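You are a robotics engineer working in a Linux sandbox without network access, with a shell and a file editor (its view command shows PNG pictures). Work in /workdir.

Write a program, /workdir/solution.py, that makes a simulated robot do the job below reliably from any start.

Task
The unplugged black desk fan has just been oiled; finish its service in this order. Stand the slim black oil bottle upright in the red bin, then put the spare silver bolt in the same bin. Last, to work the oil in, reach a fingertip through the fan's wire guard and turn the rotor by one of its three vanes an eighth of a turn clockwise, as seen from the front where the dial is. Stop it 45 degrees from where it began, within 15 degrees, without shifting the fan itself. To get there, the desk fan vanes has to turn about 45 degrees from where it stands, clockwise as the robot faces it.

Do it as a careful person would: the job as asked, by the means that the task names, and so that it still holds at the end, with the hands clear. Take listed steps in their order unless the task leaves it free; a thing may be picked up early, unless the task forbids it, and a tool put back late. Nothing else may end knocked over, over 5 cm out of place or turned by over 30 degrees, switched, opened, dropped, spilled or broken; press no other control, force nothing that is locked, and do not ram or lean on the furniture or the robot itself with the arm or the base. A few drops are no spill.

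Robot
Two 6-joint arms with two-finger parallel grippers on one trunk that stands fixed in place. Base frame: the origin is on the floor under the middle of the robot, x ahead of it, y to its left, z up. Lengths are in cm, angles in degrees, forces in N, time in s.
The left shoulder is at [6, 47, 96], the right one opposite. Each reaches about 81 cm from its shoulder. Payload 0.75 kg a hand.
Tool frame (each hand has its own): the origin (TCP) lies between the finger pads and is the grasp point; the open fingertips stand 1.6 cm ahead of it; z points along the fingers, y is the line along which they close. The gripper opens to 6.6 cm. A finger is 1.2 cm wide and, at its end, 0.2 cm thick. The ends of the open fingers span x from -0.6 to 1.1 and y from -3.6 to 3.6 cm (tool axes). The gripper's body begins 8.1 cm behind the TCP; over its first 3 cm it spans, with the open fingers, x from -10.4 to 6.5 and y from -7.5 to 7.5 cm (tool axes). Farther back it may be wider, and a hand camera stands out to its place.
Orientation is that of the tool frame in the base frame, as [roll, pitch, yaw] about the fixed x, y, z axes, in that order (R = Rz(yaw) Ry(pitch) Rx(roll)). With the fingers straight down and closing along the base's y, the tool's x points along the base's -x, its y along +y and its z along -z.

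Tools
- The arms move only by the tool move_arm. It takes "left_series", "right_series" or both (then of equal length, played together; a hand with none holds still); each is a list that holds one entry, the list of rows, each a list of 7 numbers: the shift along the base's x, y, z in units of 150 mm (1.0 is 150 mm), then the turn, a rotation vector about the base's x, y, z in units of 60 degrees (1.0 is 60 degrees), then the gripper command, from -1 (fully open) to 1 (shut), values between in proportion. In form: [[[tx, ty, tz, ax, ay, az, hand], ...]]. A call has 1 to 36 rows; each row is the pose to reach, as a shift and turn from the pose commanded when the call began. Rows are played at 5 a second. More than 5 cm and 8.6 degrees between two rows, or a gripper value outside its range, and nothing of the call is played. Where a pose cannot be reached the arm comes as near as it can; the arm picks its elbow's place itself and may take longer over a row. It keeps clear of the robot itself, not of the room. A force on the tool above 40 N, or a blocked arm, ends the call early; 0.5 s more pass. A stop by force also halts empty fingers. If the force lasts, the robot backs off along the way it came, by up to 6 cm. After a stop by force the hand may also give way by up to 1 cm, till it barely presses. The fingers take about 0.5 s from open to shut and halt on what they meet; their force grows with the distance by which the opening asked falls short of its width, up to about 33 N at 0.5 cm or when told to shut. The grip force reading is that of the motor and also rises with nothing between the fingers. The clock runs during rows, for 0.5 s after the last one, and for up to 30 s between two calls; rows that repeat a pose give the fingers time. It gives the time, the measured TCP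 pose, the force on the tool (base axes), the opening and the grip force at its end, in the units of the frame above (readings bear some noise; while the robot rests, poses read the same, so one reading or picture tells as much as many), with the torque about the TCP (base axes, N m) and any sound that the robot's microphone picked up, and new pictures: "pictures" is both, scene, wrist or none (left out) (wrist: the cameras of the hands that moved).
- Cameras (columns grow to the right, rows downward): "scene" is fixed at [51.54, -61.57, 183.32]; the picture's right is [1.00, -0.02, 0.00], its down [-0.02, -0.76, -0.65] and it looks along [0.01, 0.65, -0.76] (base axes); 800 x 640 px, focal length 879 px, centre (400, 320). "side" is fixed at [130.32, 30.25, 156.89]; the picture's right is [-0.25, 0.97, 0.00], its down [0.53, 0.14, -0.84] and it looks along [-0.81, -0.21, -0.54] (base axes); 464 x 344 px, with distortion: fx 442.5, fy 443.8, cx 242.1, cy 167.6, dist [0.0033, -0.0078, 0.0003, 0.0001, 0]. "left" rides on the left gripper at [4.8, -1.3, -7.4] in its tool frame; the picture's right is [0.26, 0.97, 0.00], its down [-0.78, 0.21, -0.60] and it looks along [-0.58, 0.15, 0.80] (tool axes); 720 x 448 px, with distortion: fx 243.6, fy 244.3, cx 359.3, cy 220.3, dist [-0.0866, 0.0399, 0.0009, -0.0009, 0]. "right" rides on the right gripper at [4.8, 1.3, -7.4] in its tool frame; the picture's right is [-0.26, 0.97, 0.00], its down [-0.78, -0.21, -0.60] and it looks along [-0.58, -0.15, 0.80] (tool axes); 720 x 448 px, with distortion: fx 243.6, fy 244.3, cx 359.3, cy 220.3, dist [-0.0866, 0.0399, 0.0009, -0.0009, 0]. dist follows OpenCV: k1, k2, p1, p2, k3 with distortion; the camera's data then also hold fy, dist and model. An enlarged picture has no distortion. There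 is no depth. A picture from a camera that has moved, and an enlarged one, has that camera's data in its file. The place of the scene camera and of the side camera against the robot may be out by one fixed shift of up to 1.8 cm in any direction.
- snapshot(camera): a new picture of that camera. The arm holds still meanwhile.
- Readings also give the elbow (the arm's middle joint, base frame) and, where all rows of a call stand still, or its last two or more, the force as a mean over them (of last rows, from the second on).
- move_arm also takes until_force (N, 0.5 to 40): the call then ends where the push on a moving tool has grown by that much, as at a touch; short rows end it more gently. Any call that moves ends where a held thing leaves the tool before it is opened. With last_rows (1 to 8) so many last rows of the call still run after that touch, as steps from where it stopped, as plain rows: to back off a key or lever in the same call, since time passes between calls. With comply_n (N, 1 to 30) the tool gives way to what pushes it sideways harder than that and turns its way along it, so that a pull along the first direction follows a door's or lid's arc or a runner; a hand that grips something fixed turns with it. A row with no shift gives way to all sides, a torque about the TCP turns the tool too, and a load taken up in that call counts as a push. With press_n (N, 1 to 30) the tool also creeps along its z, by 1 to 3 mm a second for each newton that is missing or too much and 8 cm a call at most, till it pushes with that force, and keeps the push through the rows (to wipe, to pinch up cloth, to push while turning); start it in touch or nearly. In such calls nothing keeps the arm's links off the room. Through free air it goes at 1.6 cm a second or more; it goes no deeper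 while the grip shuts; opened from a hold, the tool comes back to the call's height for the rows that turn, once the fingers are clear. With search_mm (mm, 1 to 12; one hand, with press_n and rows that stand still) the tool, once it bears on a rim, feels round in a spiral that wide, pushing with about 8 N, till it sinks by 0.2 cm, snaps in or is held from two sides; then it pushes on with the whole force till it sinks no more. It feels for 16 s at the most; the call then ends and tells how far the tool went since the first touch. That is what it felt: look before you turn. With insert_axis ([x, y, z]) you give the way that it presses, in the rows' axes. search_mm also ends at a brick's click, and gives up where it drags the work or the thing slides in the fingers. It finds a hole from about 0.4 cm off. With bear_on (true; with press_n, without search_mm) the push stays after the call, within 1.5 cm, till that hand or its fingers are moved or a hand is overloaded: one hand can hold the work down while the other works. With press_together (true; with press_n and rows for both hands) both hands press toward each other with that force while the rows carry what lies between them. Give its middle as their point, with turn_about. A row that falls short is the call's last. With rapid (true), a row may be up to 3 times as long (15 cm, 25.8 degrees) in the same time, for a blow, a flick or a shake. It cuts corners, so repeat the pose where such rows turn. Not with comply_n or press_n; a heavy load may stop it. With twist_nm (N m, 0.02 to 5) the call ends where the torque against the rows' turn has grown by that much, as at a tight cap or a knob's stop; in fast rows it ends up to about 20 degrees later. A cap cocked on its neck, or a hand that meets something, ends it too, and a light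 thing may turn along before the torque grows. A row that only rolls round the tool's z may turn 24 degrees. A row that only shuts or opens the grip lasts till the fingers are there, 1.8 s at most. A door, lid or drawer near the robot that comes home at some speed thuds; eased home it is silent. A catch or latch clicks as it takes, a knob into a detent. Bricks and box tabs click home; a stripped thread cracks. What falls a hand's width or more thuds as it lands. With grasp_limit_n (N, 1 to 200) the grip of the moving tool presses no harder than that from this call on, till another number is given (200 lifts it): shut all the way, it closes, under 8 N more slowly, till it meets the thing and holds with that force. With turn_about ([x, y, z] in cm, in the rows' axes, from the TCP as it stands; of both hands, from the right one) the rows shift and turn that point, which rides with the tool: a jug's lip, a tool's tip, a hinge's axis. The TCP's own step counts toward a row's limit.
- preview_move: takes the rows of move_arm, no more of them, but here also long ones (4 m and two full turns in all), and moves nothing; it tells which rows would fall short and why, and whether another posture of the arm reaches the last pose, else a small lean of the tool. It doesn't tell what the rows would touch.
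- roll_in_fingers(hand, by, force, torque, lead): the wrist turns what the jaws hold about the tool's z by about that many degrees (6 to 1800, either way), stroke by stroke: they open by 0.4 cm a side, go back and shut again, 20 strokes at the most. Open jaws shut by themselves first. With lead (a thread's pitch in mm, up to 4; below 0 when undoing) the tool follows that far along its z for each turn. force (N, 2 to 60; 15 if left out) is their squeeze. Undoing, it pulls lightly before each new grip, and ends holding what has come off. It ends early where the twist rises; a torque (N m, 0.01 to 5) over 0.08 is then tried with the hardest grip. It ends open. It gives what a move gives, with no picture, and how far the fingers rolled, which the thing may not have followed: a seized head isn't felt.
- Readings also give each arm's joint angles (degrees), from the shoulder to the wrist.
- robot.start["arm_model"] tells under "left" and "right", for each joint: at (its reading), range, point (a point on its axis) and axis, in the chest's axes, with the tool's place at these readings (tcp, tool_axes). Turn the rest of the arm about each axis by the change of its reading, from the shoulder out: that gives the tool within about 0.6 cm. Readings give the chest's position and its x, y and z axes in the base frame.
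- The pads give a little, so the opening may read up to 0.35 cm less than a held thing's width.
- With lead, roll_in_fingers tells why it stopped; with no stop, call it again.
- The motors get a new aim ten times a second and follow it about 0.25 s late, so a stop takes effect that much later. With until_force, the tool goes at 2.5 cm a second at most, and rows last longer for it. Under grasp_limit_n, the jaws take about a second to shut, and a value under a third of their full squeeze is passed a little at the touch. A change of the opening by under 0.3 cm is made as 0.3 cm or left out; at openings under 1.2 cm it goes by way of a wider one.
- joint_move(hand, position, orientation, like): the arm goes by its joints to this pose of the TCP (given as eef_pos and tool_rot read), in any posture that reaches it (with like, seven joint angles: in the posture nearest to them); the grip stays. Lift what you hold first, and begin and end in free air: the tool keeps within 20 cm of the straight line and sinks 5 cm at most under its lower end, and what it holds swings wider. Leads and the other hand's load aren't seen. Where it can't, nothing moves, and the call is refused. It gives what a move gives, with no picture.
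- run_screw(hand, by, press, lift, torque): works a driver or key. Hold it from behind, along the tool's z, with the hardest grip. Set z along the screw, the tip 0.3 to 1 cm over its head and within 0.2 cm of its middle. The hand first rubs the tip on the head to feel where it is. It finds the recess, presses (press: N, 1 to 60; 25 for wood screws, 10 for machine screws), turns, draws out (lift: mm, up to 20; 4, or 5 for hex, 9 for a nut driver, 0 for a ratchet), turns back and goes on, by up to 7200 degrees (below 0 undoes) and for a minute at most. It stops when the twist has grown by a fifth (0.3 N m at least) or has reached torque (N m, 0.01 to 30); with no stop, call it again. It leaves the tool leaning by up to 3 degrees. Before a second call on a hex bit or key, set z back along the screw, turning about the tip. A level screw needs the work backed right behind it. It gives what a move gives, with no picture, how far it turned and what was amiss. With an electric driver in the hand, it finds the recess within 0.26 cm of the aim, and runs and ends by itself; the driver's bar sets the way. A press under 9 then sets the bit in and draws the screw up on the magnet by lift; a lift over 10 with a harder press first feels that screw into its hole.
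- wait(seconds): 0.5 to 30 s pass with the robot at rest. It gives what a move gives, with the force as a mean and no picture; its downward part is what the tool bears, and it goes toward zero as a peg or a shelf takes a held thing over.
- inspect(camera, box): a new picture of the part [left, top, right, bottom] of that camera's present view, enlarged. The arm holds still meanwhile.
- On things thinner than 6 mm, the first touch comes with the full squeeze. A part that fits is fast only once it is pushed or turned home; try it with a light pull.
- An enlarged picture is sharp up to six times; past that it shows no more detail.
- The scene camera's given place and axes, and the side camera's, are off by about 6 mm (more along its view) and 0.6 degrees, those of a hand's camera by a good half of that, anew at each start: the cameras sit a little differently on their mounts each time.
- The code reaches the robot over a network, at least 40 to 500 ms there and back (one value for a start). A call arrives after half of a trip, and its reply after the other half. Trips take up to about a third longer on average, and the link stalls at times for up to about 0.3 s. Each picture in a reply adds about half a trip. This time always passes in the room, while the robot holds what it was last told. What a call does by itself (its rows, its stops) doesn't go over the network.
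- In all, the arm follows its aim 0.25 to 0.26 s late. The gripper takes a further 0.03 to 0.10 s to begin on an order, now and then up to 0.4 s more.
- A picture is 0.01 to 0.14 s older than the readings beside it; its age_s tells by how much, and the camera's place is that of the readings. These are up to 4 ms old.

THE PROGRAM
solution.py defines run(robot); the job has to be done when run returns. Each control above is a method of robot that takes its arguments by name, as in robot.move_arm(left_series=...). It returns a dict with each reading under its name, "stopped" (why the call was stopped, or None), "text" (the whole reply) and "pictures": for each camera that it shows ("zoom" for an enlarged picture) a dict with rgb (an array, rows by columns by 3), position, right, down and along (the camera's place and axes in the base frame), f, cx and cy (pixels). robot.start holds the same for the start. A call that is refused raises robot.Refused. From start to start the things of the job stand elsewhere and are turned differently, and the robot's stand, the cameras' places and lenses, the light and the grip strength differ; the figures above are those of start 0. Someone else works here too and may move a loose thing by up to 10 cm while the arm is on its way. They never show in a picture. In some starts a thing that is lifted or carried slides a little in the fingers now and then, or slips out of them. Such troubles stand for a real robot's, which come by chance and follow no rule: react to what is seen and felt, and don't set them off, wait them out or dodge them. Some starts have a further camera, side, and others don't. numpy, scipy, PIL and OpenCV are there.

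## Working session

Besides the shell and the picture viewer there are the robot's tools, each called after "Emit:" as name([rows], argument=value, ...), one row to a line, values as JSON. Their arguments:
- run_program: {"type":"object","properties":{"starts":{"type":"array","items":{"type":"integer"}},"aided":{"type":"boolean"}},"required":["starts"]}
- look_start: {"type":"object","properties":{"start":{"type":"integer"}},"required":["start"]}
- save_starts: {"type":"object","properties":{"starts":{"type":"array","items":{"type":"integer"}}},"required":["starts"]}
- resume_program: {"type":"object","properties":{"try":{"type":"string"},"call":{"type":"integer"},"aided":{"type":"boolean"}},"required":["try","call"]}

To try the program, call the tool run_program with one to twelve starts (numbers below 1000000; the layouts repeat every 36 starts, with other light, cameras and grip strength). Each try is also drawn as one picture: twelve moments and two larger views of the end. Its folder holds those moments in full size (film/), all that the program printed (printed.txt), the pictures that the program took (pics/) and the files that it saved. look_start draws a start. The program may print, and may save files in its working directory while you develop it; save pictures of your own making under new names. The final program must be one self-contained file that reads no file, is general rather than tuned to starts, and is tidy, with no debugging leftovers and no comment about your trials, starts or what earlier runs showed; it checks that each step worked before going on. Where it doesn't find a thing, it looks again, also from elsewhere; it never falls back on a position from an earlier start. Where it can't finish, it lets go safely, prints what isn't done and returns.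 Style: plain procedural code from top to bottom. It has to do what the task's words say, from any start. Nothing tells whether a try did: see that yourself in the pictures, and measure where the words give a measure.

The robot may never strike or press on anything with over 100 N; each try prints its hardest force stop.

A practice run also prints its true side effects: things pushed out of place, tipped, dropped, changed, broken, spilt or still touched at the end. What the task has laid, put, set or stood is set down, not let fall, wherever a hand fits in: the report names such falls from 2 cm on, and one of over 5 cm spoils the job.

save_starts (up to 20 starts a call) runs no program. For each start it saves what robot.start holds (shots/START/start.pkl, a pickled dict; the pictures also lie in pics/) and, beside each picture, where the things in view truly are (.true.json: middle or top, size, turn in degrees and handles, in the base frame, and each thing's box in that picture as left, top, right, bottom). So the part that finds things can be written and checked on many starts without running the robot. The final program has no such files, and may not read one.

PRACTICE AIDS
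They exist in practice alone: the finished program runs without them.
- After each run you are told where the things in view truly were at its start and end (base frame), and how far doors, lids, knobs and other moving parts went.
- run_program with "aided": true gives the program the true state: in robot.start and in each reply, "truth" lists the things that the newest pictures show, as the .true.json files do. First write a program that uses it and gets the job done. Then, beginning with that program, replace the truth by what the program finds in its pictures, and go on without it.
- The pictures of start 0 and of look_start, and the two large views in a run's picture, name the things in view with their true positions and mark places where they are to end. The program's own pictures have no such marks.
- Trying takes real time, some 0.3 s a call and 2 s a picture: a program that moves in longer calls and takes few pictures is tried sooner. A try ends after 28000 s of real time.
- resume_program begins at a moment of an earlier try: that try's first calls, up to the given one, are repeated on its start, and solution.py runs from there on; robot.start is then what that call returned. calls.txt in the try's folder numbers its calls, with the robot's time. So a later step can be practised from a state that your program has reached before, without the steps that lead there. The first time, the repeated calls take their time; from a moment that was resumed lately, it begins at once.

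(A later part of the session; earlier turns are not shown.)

```bash
cd /workdir; wc -l src/*.py; awk 'length>120' src/*.py; cat mk.sh
```

```text
  103 src/a_geom.py
  112 src/b_arm.py
  131 src/c_cam.py
   69 src/d_fan.py
  167 src/e_things.py
  240 src/f_plan.py
  132 src/g_look.py
   70 src/h_true.py
   78 src/h_xhold.py
  177 src/i_carry.py
  107 src/j_rotor.py
   36 src/z_run.py
 1422 total
#!/bin/bash
# builds solution.py; with an argument, appends that dev file
cd /workdir; cat src/[a-z]_*.py $@ > solution.py; python3 -m py_compile solution.py && wc -l solution.py
```

```bash
cd /workdir; cat src/a_geom.py src/b_arm.py src/c_cam.py
```

```text
"""Finish the service of the desk fan: bottle into the bin, bolt into the bin, rotor turned by 45 degrees.

Lengths are in cm and angles in degrees. A pose is a pair (position, rotation matrix).
"""
import cv2
import numpy as np
from scipy.interpolate import RegularGridInterpolator
from scipy.optimize import least_squares
from scipy.spatial.transform import Rotation

X, Y, Z = np.eye(3)
OPEN, EMPTY = 6.6, 0.5  # The widest opening, and the one below which the fingers hold nothing.


class Trouble(Exception):
    """A step cannot be finished."""


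# ---------------------------------------------------------------- geometry

def norm(v):
    return np.linalg.norm(v, axis=-1)


def unit(v):
    v = np.asarray(v, float)
    return v / norm(v)[..., None]


def sind(a):
    return np.sin(np.radians(a))


def cosd(a):
    return np.cos(np.radians(a))


def angle(y, x):
    return np.degrees(np.arctan2(y, x))


def wrap(a, period=360):
    return (a + period / 2) % period - period / 2


def turn(vector):
    """Rotation matrices of rotation vectors."""
    vector = np.asarray(vector, float)
    return Rotation.from_rotvec(vector.reshape(-1, 3), degrees=True).as_matrix().reshape(*vector.shape, 3)


def about(axis, a):
    return turn(np.multiply.outer(a, axis))


def turn_vector(R):
    return Rotation.from_matrix(R).as_rotvec(degrees=True)


def heading(a):
    return np.stack([cosd(a), sind(a), 0 * np.asarray(a)], -1)


def segment(a, b, count):
    """Points along a straight edge, and its direction at each."""
    a, b = np.array(a, float), np.array(b, float)
    return a + (np.arange(count)[:, None] + 0.5) / count * (b - a), np.tile(unit(b - a), (count, 1))


def joined(parts):
    return [np.concatenate(column) for column in zip(*parts)]


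def placed(points, p, R):
    """Points of a thing's own frame at one or many poses."""
    return points @ np.swapaxes(R, -1, -2) + p[..., None, :]


def raised(pose, up):
    return pose[0] + np.multiply.outer(up, Z), pose[1]


def search(cost, middle, span, count, rounds=40, keep=100, promise=None):
    """Sets of parameters within 'span' of 'middle', the cheapest first, and their costs (differential evolution).
    With a quick measure of 'promise', it begins from the best of ten times as many guesses."""
    random = np.random.default_rng(0)
    low, high = np.subtract(middle, span), np.add(middle, span)
    x = random.uniform(low, high, (10 * count if promise else count, len(low)))
    if promise:
        x = x[np.argsort(-np.concatenate([promise(x[k:k + 10000]) for k in range(0, len(x), 10000)]))[:count]]
    x[0] = middle
    costs = np.concatenate([cost(x[k:k + 1000]) for k in range(0, count, 1000)])
    for _ in range(rounds):
        order = np.argsort(costs)[:keep]
        x, costs = x[order], costs[order]
        leader, a, b = (x[random.integers(top, size=len(x))] for top in (15, len(x), len(x)))
        trial = np.clip(x + random.uniform(0.3, 0.9, (len(x), 1)) * (leader - x + a - b), low, high)
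        trial_costs = cost(trial)
        better = trial_costs < costs
        x[better], costs[better] = trial[better], trial_costs[better]
    return x[np.argsort(costs)], np.sort(costs)


# ---------------------------------------------------------------- arms

def make_arm(start, hand):
    """An arm's dimensions and its state. 'offset' and 'shift' make the readings of its joints and of its place true;
    'lag' is how far each joint rests from its aim after rising and after falling."""
    model = start["arm_model"][hand]
    point = np.array(model["point"])
    upper = point[3] - point[1]
    sign = np.sign(model["axis"][0][2])
    signs = np.array([sign, 1, 1, sign, 1, sign])
    arm = dict(hand=hand, shoulder=point[1] + start["chest position"], upper=norm(upper),
               fore=norm(point[5] - point[3]), tool=norm(model["tcp"] - point[5]),
               crank=angle(np.hypot(*upper[:2]) * np.sign(upper[0]), upper[2]) - model["at"][1],
               limits=np.sort(np.delete(model["range"], 2, 0) * signs[:, None]).T,
               offset=np.zeros(6), shift=np.zeros(3),
               lag=np.array([[-0.16, 0, 0.2, -0.2, 0.05, -0.22], [0.16, 2.3, 1.25, 0.2, 0.55, 0.22]]),
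               way=np.zeros(6), opening=start[hand + "_width"])
    take_reading(arm, start)
    arm["aim"] = arm["q"]
    return arm


def take_reading(arm, reply):
    keys = "_eef_pos", "_tool_rot", "_joint angles", "_width"
    p, rotation, joints, arm["width"] = (reply[arm["hand"] + key] for key in keys)
    R = Rotation.from_euler("xyz", rotation, degrees=True).as_matrix()
    arm["q"] = inverse(arm, p + arm["shift"], R, 1 if joints[5] > 0 else -1) + arm["offset"]
    arm["pose"] = linkage(arm, arm["q"])[2:]


def linkage(arm, q):
    """Elbow, wrist, tool point and tool rotation at joint angles q."""
    waist = about(Z, q[..., 0])
    fore = waist @ about(Y, q[..., 1] + q[..., 2])
    elbow = arm["shoulder"] + arm["upper"] * (waist @ about(Y, q[..., 1] + arm["crank"]))[..., 2]
    wrist = elbow + arm["fore"] * fore[..., 2]
    R = fore @ about(Z, q[..., 3]) @ about(Y, q[..., 4]) @ about(Z, q[..., 5])
    return elbow, wrist, wrist + arm["tool"] * R[..., 2], R


def inverse(arm, p, R, branch=1):
    """Joint angles for tool poses, elbow up. Beyond reach the elbow comes out bent the wrong way."""
    d = p - arm["tool"] * R[..., 2] - arm["shoulder"]
    a, b = arm["upper"], arm["fore"]
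    short = ((a + b) ** 2 - norm(d) ** 2) / (2 * a * b)
    bend = np.sign(short) * np.degrees(np.arccos(np.maximum(1 - np.abs(short), -1)))
    waist = angle(d[..., 1], d[..., 0])
    lean = angle(norm(d[..., :2]), d[..., 2]) - angle(b * sind(bend), a + b * cosd(bend))
    W = np.swapaxes(about(Z, waist) @ about(Y, lean + bend), -1, -2) @ R
    return np.stack([waist, lean - arm["crank"], bend + arm["crank"],
                     angle(branch * W[..., 1, 2], branch * W[..., 0, 2]),
                     branch * np.degrees(np.arccos(np.clip(W[..., 2, 2], -1, 1))),
                     angle(branch * W[..., 2, 1], -branch * W[..., 2, 0])], -1)


def joint_margin(arm, q):
    """Degrees left to the joint limits, to a straight elbow and to a straight wrist."""
    q = q - arm["offset"]
    to_limit = np.minimum(q - arm["limits"][0], arm["limits"][1] - q).min(-1) - 4
    return np.minimum(to_limit, np.minimum(q[..., 2] - arm["crank"] - 26, q[..., 4] - 10))


def grip_command(arm):
    return float(np.clip(1 - 2 * arm["opening"] / OPEN, -1, 1))


def play(robot, arm, path, opening=None, hold=0, learn=0.7, ease=False):
    """Run through a list of joint angles, aiming past each joint's dead band so that the tool gets there."""
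    hand, before = arm["hand"], arm["q"]
    arm["opening"] = arm["opening"] if opening is None else opening
    aims, way, last = [arm["aim"]], np.zeros(6), arm["q"]
    lag = arm["lag"].mean(0) if ease else arm["q"] - arm["aim"]
    for q in path:
        moves = np.abs(q - last) > 0.04
        way = np.where(moves, np.sign(q - last), way)
        lag = np.where(way > 0, arm["lag"][0], np.where(way < 0, arm["lag"][1], lag))
        last = np.where(moves, q, last)
        _, _, p, R = linkage(arm, np.array([aims[-1], last - lag]))
        count = int(max(norm(p[1] - p[0]) / 4, norm(turn_vector(R[1] @ R[0].T)) / 7.5)) + 1
        aims += list(np.linspace(aims[-1], last - lag, count + 1)[1:])
    aims += [aims[-1]] * hold
    for first in range(0, len(aims) - 1, 36):
        _, _, p, R = linkage(arm, np.array(aims[first:first + 37]) - arm["offset"])
        grip = np.full(len(p) - 1, grip_command(arm))
        rows = np.column_stack([(p[1:] - p[0]) / 15, turn_vector(R[1:] @ R[0].T) / 60, grip])
        reply = robot.move_arm(**{hand + "_series": [rows.tolist()]})
        take_reading(arm, reply)
        if reply["stopped"] or "out of reach" in reply["text"]:
            arm["aim"], arm["way"] = arm["q"] - arm["lag"].mean(0), np.zeros(6)
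            return False
    arm["aim"] = aims[-1]
    miss = np.clip(arm["q"] - last, -1.5, 1.5) * np.abs(way)
    reversed_nearby = (way * arm["way"] < 0) & (np.abs(arm["q"] - before).max() < 6)
    arm["lag"] += learn * miss * [(way > 0) | ~reversed_nearby, (way < 0) | ~reversed_nearby]
    arm["lag"][1] = np.maximum(arm["lag"][1], arm["lag"][0] + 0.1)
    arm["way"] = np.where(way != 0, way, arm["way"])
    return True


def straight(arm, start, goal, step):
    """Joint angles along the straight way between two tool poses."""
    shift, swing = goal[0] - start[0], turn_vector(goal[1] @ start[1].T)
    count = int(max(norm(shift) / step, norm(swing) / (2.5 * step))) + 1
    share = np.arange(1, count + 1)[:, None] / count
    return inverse(arm, start[0] + share * shift, turn(share * swing) @ start[1])


def move(robot, arm, goal, step=2.0, **options):
    """Go straight to a tool pose. Friction alone can cause a stop by force, so the move is taken up once more."""
    return any(play(robot, arm, straight(arm, arm["pose"], goal, step), **options) for _ in range(2))


# ---------------------------------------------------------------- cameras and edge fitting

AXES = ("right", "down", "along")
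BINS = 12


def project(picture, points):
    d = np.asarray(points, float) - picture["position"]
    depth = np.maximum(d @ picture["along"], 0.3)
    x, y = d @ picture["right"] / depth, d @ picture["down"] / depth
    k1, k2, p1, p2, _ = picture.get("dist", np.zeros(5))
    r = np.minimum(x * x + y * y, 4)
    radial = 1 + k1 * r + k2 * r * r
    x, y = x * radial + 2 * p1 * x * y + p2 * (r + 2 * x * x), y * radial + p1 * (r + 2 * y * y) + 2 * p2 * x * y
    return np.stack([picture["f"] * x + picture["cx"], picture.get("fy", picture["f"]) * y + picture["cy"]], -1)


def carried(camera, p, R):
    """The camera after its frame has been turned by R and shifted by p."""
    return {**camera, "position": R @ camera["position"] + p, **{k: R @ camera[k] for k in AXES}}


def edge_maps(rgb, mask):
    """Edge strength, freed of contrast, in one map for each direction."""
    image = cv2.GaussianBlur(np.sqrt(rgb.astype(np.float32) + 4), (0, 0), 0.7)
    gx, gy = cv2.Sobel(image, -1, 1, 0) / 8, cv2.Sobel(image, -1, 0, 1) / 8
    xx, yy, xy = (gx * gx).mean(2), (gy * gy).mean(2), (gx * gy).mean(2)
    energy = xx + yy + 1e-9
    strength = mask * energy / (cv2.GaussianBlur(energy, (0, 0), 2.5) + 4 * np.percentile(energy, 20) + 0.002)
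    return [(strength * (0.5 + 0.5 * ((xx - yy) * cosd(a) + 2 * xy * sind(a)) / energy) ** 6).astype(np.float32)
            for a in np.arange(BINS) * 360 / BINS]


def edge_field(maps, blur):
    around = (2 * int(3 * blur + 4) + 1,) * 2
    field = np.array([cv2.GaussianBlur(m, (0, 0), blur) - 0.6 * cv2.blur(m, around) for m in maps])
    field[:, [0, -1]] = 0
    return field * np.float32(np.hypot(blur, 1))


def edge_response(field, pixels, normals):
    height = field.shape[1]
    layer = np.round(angle(normals[..., 1], normals[..., 0]) * BINS / 180) % BINS
    u, v = pixels[..., 0] - 0.5, np.clip(pixels[..., 1] - 0.5, 0, height - 1) + layer * height
    return cv2.remap(field.reshape(BINS * height, -1), u.astype(np.float32), v.astype(np.float32), cv2.INTER_LINEAR)


def edge_pixels(picture, points, tangents):
    pixels = project(picture, points)
    along = unit(project(picture, points + 0.01 * tangents) - pixels + 1e-12)
    return pixels, along[..., ::-1] * [-1, 1]


def fit_edges(picture, model, spread, blurs, starts=100, mask=1):
    """Parameters, near zero by 'spread', that lay model(parameters) = (points, tangents, weights) on the edges."""
    spread, size = np.array(spread, float), len(spread)
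    trials = np.random.default_rng(0).normal(size=(starts, size))
    trials[0] = best = np.zeros(size)
    maps = edge_maps(picture["rgb"], mask)
    for blur in blurs:
        field = edge_field(maps, blur)
        points, tangents, weights = model(best * spread)
        pixels, normals = edge_pixels(picture, points, tangents)
        slope = np.stack([100 * (project(picture, model((best + 0.01 * e) * spread)[0]) - pixels)
                          for e in np.eye(size)], -1)
        across = np.einsum("pk,pkn->pn", normals, slope)
        products = (across[:, :, None] * across[:, None]).reshape(len(points), -1)
        prior = weights.sum() / 300
        for _ in range(10):
            places = pixels + ((trials - best) @ slope.reshape(-1, size).T).reshape(len(trials), -1, 2)
            here, ahead, behind = [weights * edge_response(field, places + k * normals, normals)
                                   for k in (0, 0.5, -0.5)]
            curvature = ((np.maximum(here, 0) + 0.03 * weights) @ products).reshape(-1, size, size) / (blur * blur + 1)
            pull = (ahead - behind) @ across - prior * trials
            trials = trials + np.linalg.solve(curvature + prior * np.eye(size), pull[..., None])[..., 0]
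        scores = here.sum(1) - 0.5 * prior * (trials ** 2).sum(1)
        trials = trials[np.argsort(-scores)[:max(3, len(trials) // 3)]]
        best = trials[0]
    return best * spread, scores.max() / weights.sum()


# ---------------------------------------------------------------- hand cameras

FINGER_EDGES = [((0.86, 0, 1.62), (-0.11, 0, 1.6), 12), ((0.86, 0.18, 1.62), (1.72, 2.08, -2.7), 30),
                ((-0.11, -0.02, 1.6), (-2.4, 0.62, -4.68), 30), ((0.24, 0.17, -0.13), (-1.69, 0.7, -5.52), 15),
                ((-1.69, 0.7, -5.52), (0.29, 0.73, -5.51), 10), ((0.24, 0.17, -0.13), (0.82, 0.49, -3.2), 10)]
FINGER_HULLS = [[(1, -0.2, 1.8), (-0.3, -0.2, 1.8), (1, 0.3, 1.8), (-2.8, 0.4, -5.5), (2.1, 2.7, -3.7),
                 (2.1, 0.5, -3.7), (-2, 3, -5.5)],
                [(2.1, 2.7, -3.7), (2.1, 0.5, -3.7), (3.3, 0.6, -4.6), (3.3, 3, -4.6), (3.3, 0.6, -6), (2.5, 3, -6),
                 (-2.8, 0.4, -5.5), (-2, 3, -6)]]


def find_mount(arm, picture):
    """Find the hand camera's true place on the tool from the fingers in its picture."""
    p, R = arm["pose"]
    camera = carried(picture, -R.T @ p, R.T)
    points, tangents = joined([segment(*edge) for edge in FINGER_EDGES])
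    points = points + Y * arm["width"] / 2
    points, tangents = [np.r_[v, v * [1, -1, 1]] for v in (points, tangents)]
    eye = camera["position"]

    def model(x):
        return (points - eye) @ turn(x[:3]).T + eye + x[3:], tangents, np.ones(len(points))

    x, _ = fit_edges(camera, model, [0.35, 0.35, 0.35, 0.4, 0.3, 0.45], (8, 4, 2, 1))
    back = turn(-x[:3])
    arm["mount"] = {"position": eye - back @ x[3:], **{k: back @ camera[k] for k in AXES}}


def tool_view(arm, picture):
    """A hand camera's picture with its true place on the tool, and a mask of what the fingers leave free."""
    view = {**picture, **arm["mount"], "free": np.ones(picture["rgb"].shape[:2], np.uint8)}
    for hull in FINGER_HULLS:
        for side in (-1, 1):
            outline = project(view, (hull + Y * arm["width"] / 2) * [1, side, 1])
            cv2.fillConvexPoly(view["free"], cv2.convexHull(outline.astype(np.int32)), 0)
    return view


def take_picture(robot, arm):
    """Let the arm settle and take a picture with its camera, in the tool frame."""
    reply = robot.move_arm(**{arm["hand"] + "_series": [[[0] * 6 + [grip_command(arm)]]]}, pictures="wrist")
    take_reading(arm, reply)
    return tool_view(arm, reply["pictures"][arm["hand"]])


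def look(robot, arm):
    view = take_picture(robot, arm)
    return carried(view, *arm["pose"])
```

```bash
cd /workdir; cat src/d_fan.py src/e_things.py
```

```text
# ---------------------------------------------------------------- the fan
# Its frame lies in the middle of the guard's rim, with x along the shaft, away from the dial.
# Angles round the shaft count anticlockwise from the right, as seen from the front.

WIRE_PITCH = 7.5
VANE = 34  # The angle from a vane's middle to its edges.


def outward(a):
    return np.stack([0 * np.asarray(a), -cosd(a), sind(a)], -1)


def guard_edges():
    """Badge, middle ring, rim and wires: points, tangents, facing, weights and half widths."""
    parts = []
    a = np.arange(0, 360, 2.5)
    for x, r, half, facing, weight in ((-4.38, 3.9, 0, (-1, 0), 1), (-3.76, 8.34, 0, (-1, 0.15), 2),
                                       (0, 13.06, 0.3, (-0.6, 1), 2)):
        parts.append((x * X + r * outward(a), outward(a + 90), unit(facing[0] * X + facing[1] * outward(a)),
                      np.full(len(a), weight), half * (-1) ** np.arange(len(a))))
    wire = [(-4.18, 4.1), (-3.67, 8.39), (-3.49, 9.77), (-3.14, 10.76), (-2.32, 11.72), (-1.46, 12.27), (-0.49, 12.6)]
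    a = np.arange(0, 360, WIRE_PITCH)
    for first, second, count in zip(wire, wire[1:], (4, 1, 1, 1, 1, 1)):
        for (x, r), (dx, dr) in zip(*segment(first, second, count)):
            parts.append((x * X + r * outward(a), dx * X + dr * outward(a), dx * outward(a) - dr * X,
                          np.full(len(a), 1.4 if count == 1 else 1), 0 * a))
    return joined(parts)


def fit_guard(view, fan, pivot, spread, blurs, starts):
    """The fan's pose in a picture, from a guess that is right to 'spread' (degrees about the pivot, cm)."""
    points, tangents, facing, weights, half = guard_edges()
    points, tangents = points @ fan[1].T + fan[0], tangents @ fan[1].T
    to_eye = unit(view["position"] - points)
    weights = weights * np.clip(((facing @ fan[1].T * to_eye).sum(1) + 0.05) / 0.3, 0, 1)
    points = points + half[:, None] * unit(np.cross(tangents, to_eye))
    middle = np.array(view["rgb"].shape[1::-1]) / 2
    in_frame = (np.abs(project(view, points) - middle) < middle + 20).all(1)
    seen = (weights > 0) & in_frame & (to_eye @ view["along"] < -0.3)
    if seen.sum() < 30:
        return fan, 0
    points, tangents, weights = points[seen] - pivot, tangents[seen], weights[seen]

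    def model(x):
        return points @ turn(x[:3]).T + pivot + x[3:], tangents @ turn(x[:3]).T, weights

    x, score = fit_edges(view, model, np.repeat(spread, 3), blurs, starts, view.get("free", 1))
    return (turn(x[:3]) @ (fan[0] - pivot) + pivot + x[3:], turn(x[:3]) @ fan[1]), score


def find_guard(view, fan, pivot):
    """The same from a rough guess."""
    fan, _ = fit_guard(view, fan, pivot, (4, 2), (14, 9, 5, 3), 700)
    return fit_guard(view, fan, fan[0], (3, 0.7), (4, 2.5, 1.5, 1), 300)


def vane_angle(view, fan):
    """Where a vane's middle stands, from -60 to 60 degrees, and how much darker the vanes are than their gaps."""
    trials = np.arange(-60, 60.0)
    side, past, r = np.mgrid[-1:2:2, -7.5:8:1, 6.5:10.6:0.5].reshape(3, -1)
    angles = trials[:, None, None] + np.c_[[0, 120, 240]] + side * (VANE + past)
    points = 1.9 * side[:, None] * X + r[:, None] * outward(angles)
    dark = -np.log(cv2.medianBlur(view["rgb"].mean(2).astype(np.float32), 5) + 15)
    dark[view["free"] == 0] = np.nan
    values = np.ma.masked_invalid(sample(dark, project(view, placed(points, *fan))))
    contrast = (values[..., past < 0].mean(2) - values[..., past > 0].mean(2)).mean(1).filled(0)
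    return trials[np.argmax(contrast)], contrast.max()


# ---------------------------------------------------------------- finding the things
# Bottle and bolt have their frames in their middles, with z toward cap and head.
# The frames of the bin and of the fan's foot lie on the table.

TABLE, TABLE_FRONT = 85.0, 48.5
BIN = np.array([5.7, 7.95, 5.9])
BIN_MOUTH = BIN * [(1, -1, 1), (1, 1, 1), (-1, 1, 1), (-1, -1, 1), (1, -1, 0.53), (-1, -1, 0.53)]
BIN_HULL = np.r_[BIN_MOUTH, BIN_MOUTH * (1, 1, 0)]
BOTTLE_PROFILE = np.array([(-6.5, 1.75), (2.5, 1.75), (3.5, 1.55), (4.8, 0.93), (6.5, 0.93)])
BOTTLE_HULL = np.concatenate([r * heading(np.arange(0, 360, 45)) + h * Z for h, r in ((-6.7, 2), (3.5, 2), (6.7, 1.1))])
LYING = about(Y, 90)


def turned_outline(profile, spacing):
    """Edges of a round thing that is seen from its x side: points, and the normals of the two faces at each."""
    parts = []
    for (h0, r0), (h1, r1) in zip(profile, profile[1:]):
        for a in (-90, 90):
            points, _ = segment(r0 * heading(a) + h0 * Z, r1 * heading(a) + h1 * Z, int((h1 - h0) / spacing + 0.5))
            parts.append((points, *(0 * points + heading(a + k) for k in (-45, 45))))
    for (h, r), end in ((profile[0], -Z), (profile[-1], Z)):
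        ring = heading(np.arange(0, 360, 360 / (2 * np.ceil(4 * r / spacing + 1))))
        parts.append((r * ring + h * Z, ring, 0 * ring + end))
    return joined(parts)


def bin_outline():
    """The same for the bin, whose last wall is lower."""
    corners = np.array([(1, -1, 0), (1, 1, 0), (-1, 1, 0), (-1, -1, 0)]) * BIN
    faces, parts = np.array([X, Y, -X, -Y]), []
    for k, height in enumerate((BIN[2], BIN[2], BIN[2], 3.15)):
        a, b = corners[k - 4], corners[k - 3]
        edges = (a, b, -Z), (a + height * Z, b + height * Z, Z), (a, a + BIN[2] * Z, faces[k - 1])
        for first, second, other in edges:
            points, _ = segment(first, second, int(norm(second - first) / 1.4))
            parts.append((points, 0 * points + faces[k], 0 * points + other))
    return joined(parts)


def bolt_outline():
    """The same for the parts of the bolt that shine: the ridge of the shank and the top of the head. Here x is up."""
    edges = [((0.3, 0.36, -2.8), (0.3, 0.36, 2.1), 7, Y), ((0.3, 0, -2.9), (0.3, 0.2, -2.9), 2, -Z),
             ((0.85, 0.5, 2.35), (0.85, 0.5, 2.8), 2, Y), ((0.85, 0, 2.9), (0.85, 0.4, 2.9), 2, Z)]
    parts = []
    for first, second, count, normal in edges:
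        points, _ = segment(first, second, count)
        for mirror in (1, 1 - 2 * Y):
            parts.append((points * mirror, *(0 * points + normal * mirror + k * X for k in (-99, 99))))
    return joined(parts)


# For each thing: its outline, the colour inside, the colour that must not be outside, and how far off to probe.
SHAPES = {
    "bottle": (turned_outline(BOTTLE_PROFILE, 0.7), "black", "black", (0.12, 0.35, 0.9)),
    "bolt": (bolt_outline(), "silver", "foreign", (0.15, 0.36)),
    "bolt in shade": (bolt_outline(), "silver", "silver", (0.15, 0.36)),
    "bolt in bin": (bolt_outline(), "light", "light", (0.15, 0.36)),
    "bin": (bin_outline(), "red", "red", (0.2, 0.6, 1.6)),
    "foot": (turned_outline([(0, 10.2), (0.8, 10.2)], 2.5), "black", "black", (0.2, 0.7, 2.0))}


def sample(image, pixels):
    """Values of an image at pixels; not a number outside it."""
    flat = (pixels.reshape(len(pixels), -1, 2) - 0.5).astype(np.float32)
    values = cv2.remap(image, flat, None, cv2.INTER_LINEAR, borderValue=[np.nan] * 4)
    return values.reshape(*pixels.shape[:-1], *image.shape[2:])


def colour_maps(view):
    """How black, red and silver each pixel is, judged against the colour of the table."""
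    if "colours" not in view:
        image = cv2.GaussianBlur(view["rgb"].astype(np.float32), (0, 0), 0.7)
        image[view.get("free", 1) == 0] = np.nan
        grid = np.mgrid[TABLE_FRONT:75:0.5, -45:35:0.5, TABLE:TABLE + 1].reshape(3, 1, -1).transpose(1, 2, 0)
        top = sample(image, project(view, grid))[0]
        top = top[top[:, 0] < 1.3 * top[:, 1]]
        bright = top[np.argsort(top[:, 1])][len(top) * 6 // 10:len(top) * 9 // 10]
        r, g, b = np.moveaxis(image / (np.median(bright, 0) if len(bright) else 150), -1, 0).astype(np.float32)
        red = np.clip(((r - g) / (r + g + 0.1) - 0.08) / 0.35, 0, 1)
        black = np.clip((1 - np.sqrt(np.maximum(r, g))) / 0.6, 0, 1) * (1 - 0.7 * red * red)
        silver = np.clip(((r + b) / 2 - g - np.abs(r - b) / 6) / 0.1, 0, 1)
        silver *= np.clip(3 * g - 1, 0, 1) * np.clip(2 - 2.5 * red, 0, 1)
        view["colours"] = dict(red=red, black=black, silver=silver, light=np.clip(2 * g - 0.6, 0, 1),
                               foreign=np.maximum(np.maximum(silver, red), 2 * black - 0.8))
    return view["colours"]


def outline_score(view, name, p, R):
    """For many poses, by how much the thing's colour is stronger inside its outline than outside, less a threshold."""
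    (points, first, second), *colours, depths = SHAPES[name]
    if name != "bin":
        side = unit(np.cross(R[..., 2], Z if "bolt" in name else view["position"] - p) + 1e-9)
        R = np.stack([np.cross(side, R[..., 2]), side, R[..., 2]], -1)
    eye = np.einsum("nk,nkj->nj", view["position"] - p, R)
    rim = (eye @ first.T - (points * first).sum(1)) * (eye @ second.T - (points * second).sum(1)) < 0
    share = rim / rim.sum(1, keepdims=True).clip(1)
    steps = np.multiply.outer(depths, unit(first + second))
    inside, outside = (sample(colour_maps(view)[colour], project(view, placed(probes.reshape(-1, 3), p, R)))
                       for colour, probes in zip(colours, (points - steps, points + steps)))
    contrast = (inside - outside).reshape(len(p), len(depths), -1)
    seen = (np.isfinite(contrast).mean(1) * share).sum(1)
    return (np.nan_to_num(contrast - 0.2).mean(1) * share).sum(1) - np.maximum(0.4 - seen, 0)


def fit_thing(view, name, pose, span, count):
    """The best pose within 'span' (x and y, z, turn about z, tilt) of a guess, and its score."""
    def poses(x):
        return pose[0] + x[:, :3], turn(x[:, [4, 5, 5]] * [1, 1, 0]) @ about(Z, x[:, 3]) @ pose[1]

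    def cost(x):
        return (x / span) ** 2 @ [0.005, 0.005, 0.015, 0.005, 0.015, 0.015] - outline_score(view, name, *poses(x))

    def colour(x, points):
        return np.nan_to_num(sample(colour_maps(view)[SHAPES[name][1]], project(view, placed(points, *poses(x)))))

    def shine(x):
        return colour(x, np.outer([-2, 0, 2], Z) - 0.3 * X).sum(1)

    def slimness(x):
        core = np.outer([-5.5, -3, 0, 2, 4.5], Z)
        return (colour(x, core) - np.maximum(colour(x, core + 3 * Y), colour(x, core - 3 * Y))).sum(1)

    span = np.r_[np.broadcast_to(span[0], 2), span[1:], span[-1]]
    promise = shine if "bolt" in name else slimness if name == "bottle" and span[3] > 90 else None
    x, costs = search(cost, np.zeros(6), span, count, promise=promise)
    return tuple(v[0] for v in poses(x[:1])), -costs[0]


def covered(view, points):
    """The pixels inside the outline round some points."""
    hull = np.zeros(view["rgb"].shape[:2], np.uint8)
    return cv2.fillConvexPoly(hull, cv2.convexHull(project(view, points).astype(np.int32)), 1) > 0


def unhidden(view, world, name):
    """A view less what the bottle and the bin's walls may hide of a thing."""
    hidden = False
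    if name != "bottle" and "bottle" in world:
        hidden = covered(view, placed(BOTTLE_HULL, *world["bottle"]))
    if name in RODS and "bin" in world:
        mouth, whole = (covered(view, placed(corners, *world["bin"])) for corners in (BIN_MOUTH, BIN_HULL))
        hidden = hidden | (~mouth & (whole | (name == "bolt")) if in_bin(world, name) else whole & (name == "bolt"))
    return {**view, "colours": {k: np.where(hidden, np.float32("nan"), v) for k, v in colour_maps(view).items()}}


def levelled(name, pose):
    """The pose as it would be at rest on a level table, and how high its origin then lies."""
    R = pose[1]
    if name in RODS and R[2, 2] < 0.7:
        return (pose[0], about(Z, angle(R[1, 2], R[0, 2])) @ LYING), RODS[name]["radius"]
    return (pose[0], about(Z, angle(R[1, 0], R[0, 0]))), STANDING if name == "bottle" else 0


def in_bin(world, name):
    if name not in world or "bin" not in world:
        return False
    return (np.abs((world[name][0] - world["bin"][0]) @ world["bin"][1]) < BIN)[:2].all()


def refit(view, world, name, span, count=800, shaded=False):
    """Fit a thing again near where it is thought to be, which may be in the hand's shade."""
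    shape = name
    if name == "bolt" and (shaded or in_bin(world, name)):
        shape = "bolt in bin" if in_bin(world, name) else "bolt in shade"
    return fit_thing(unhidden(view, world, name), shape, levelled(name, world[name])[0], span, count)
```

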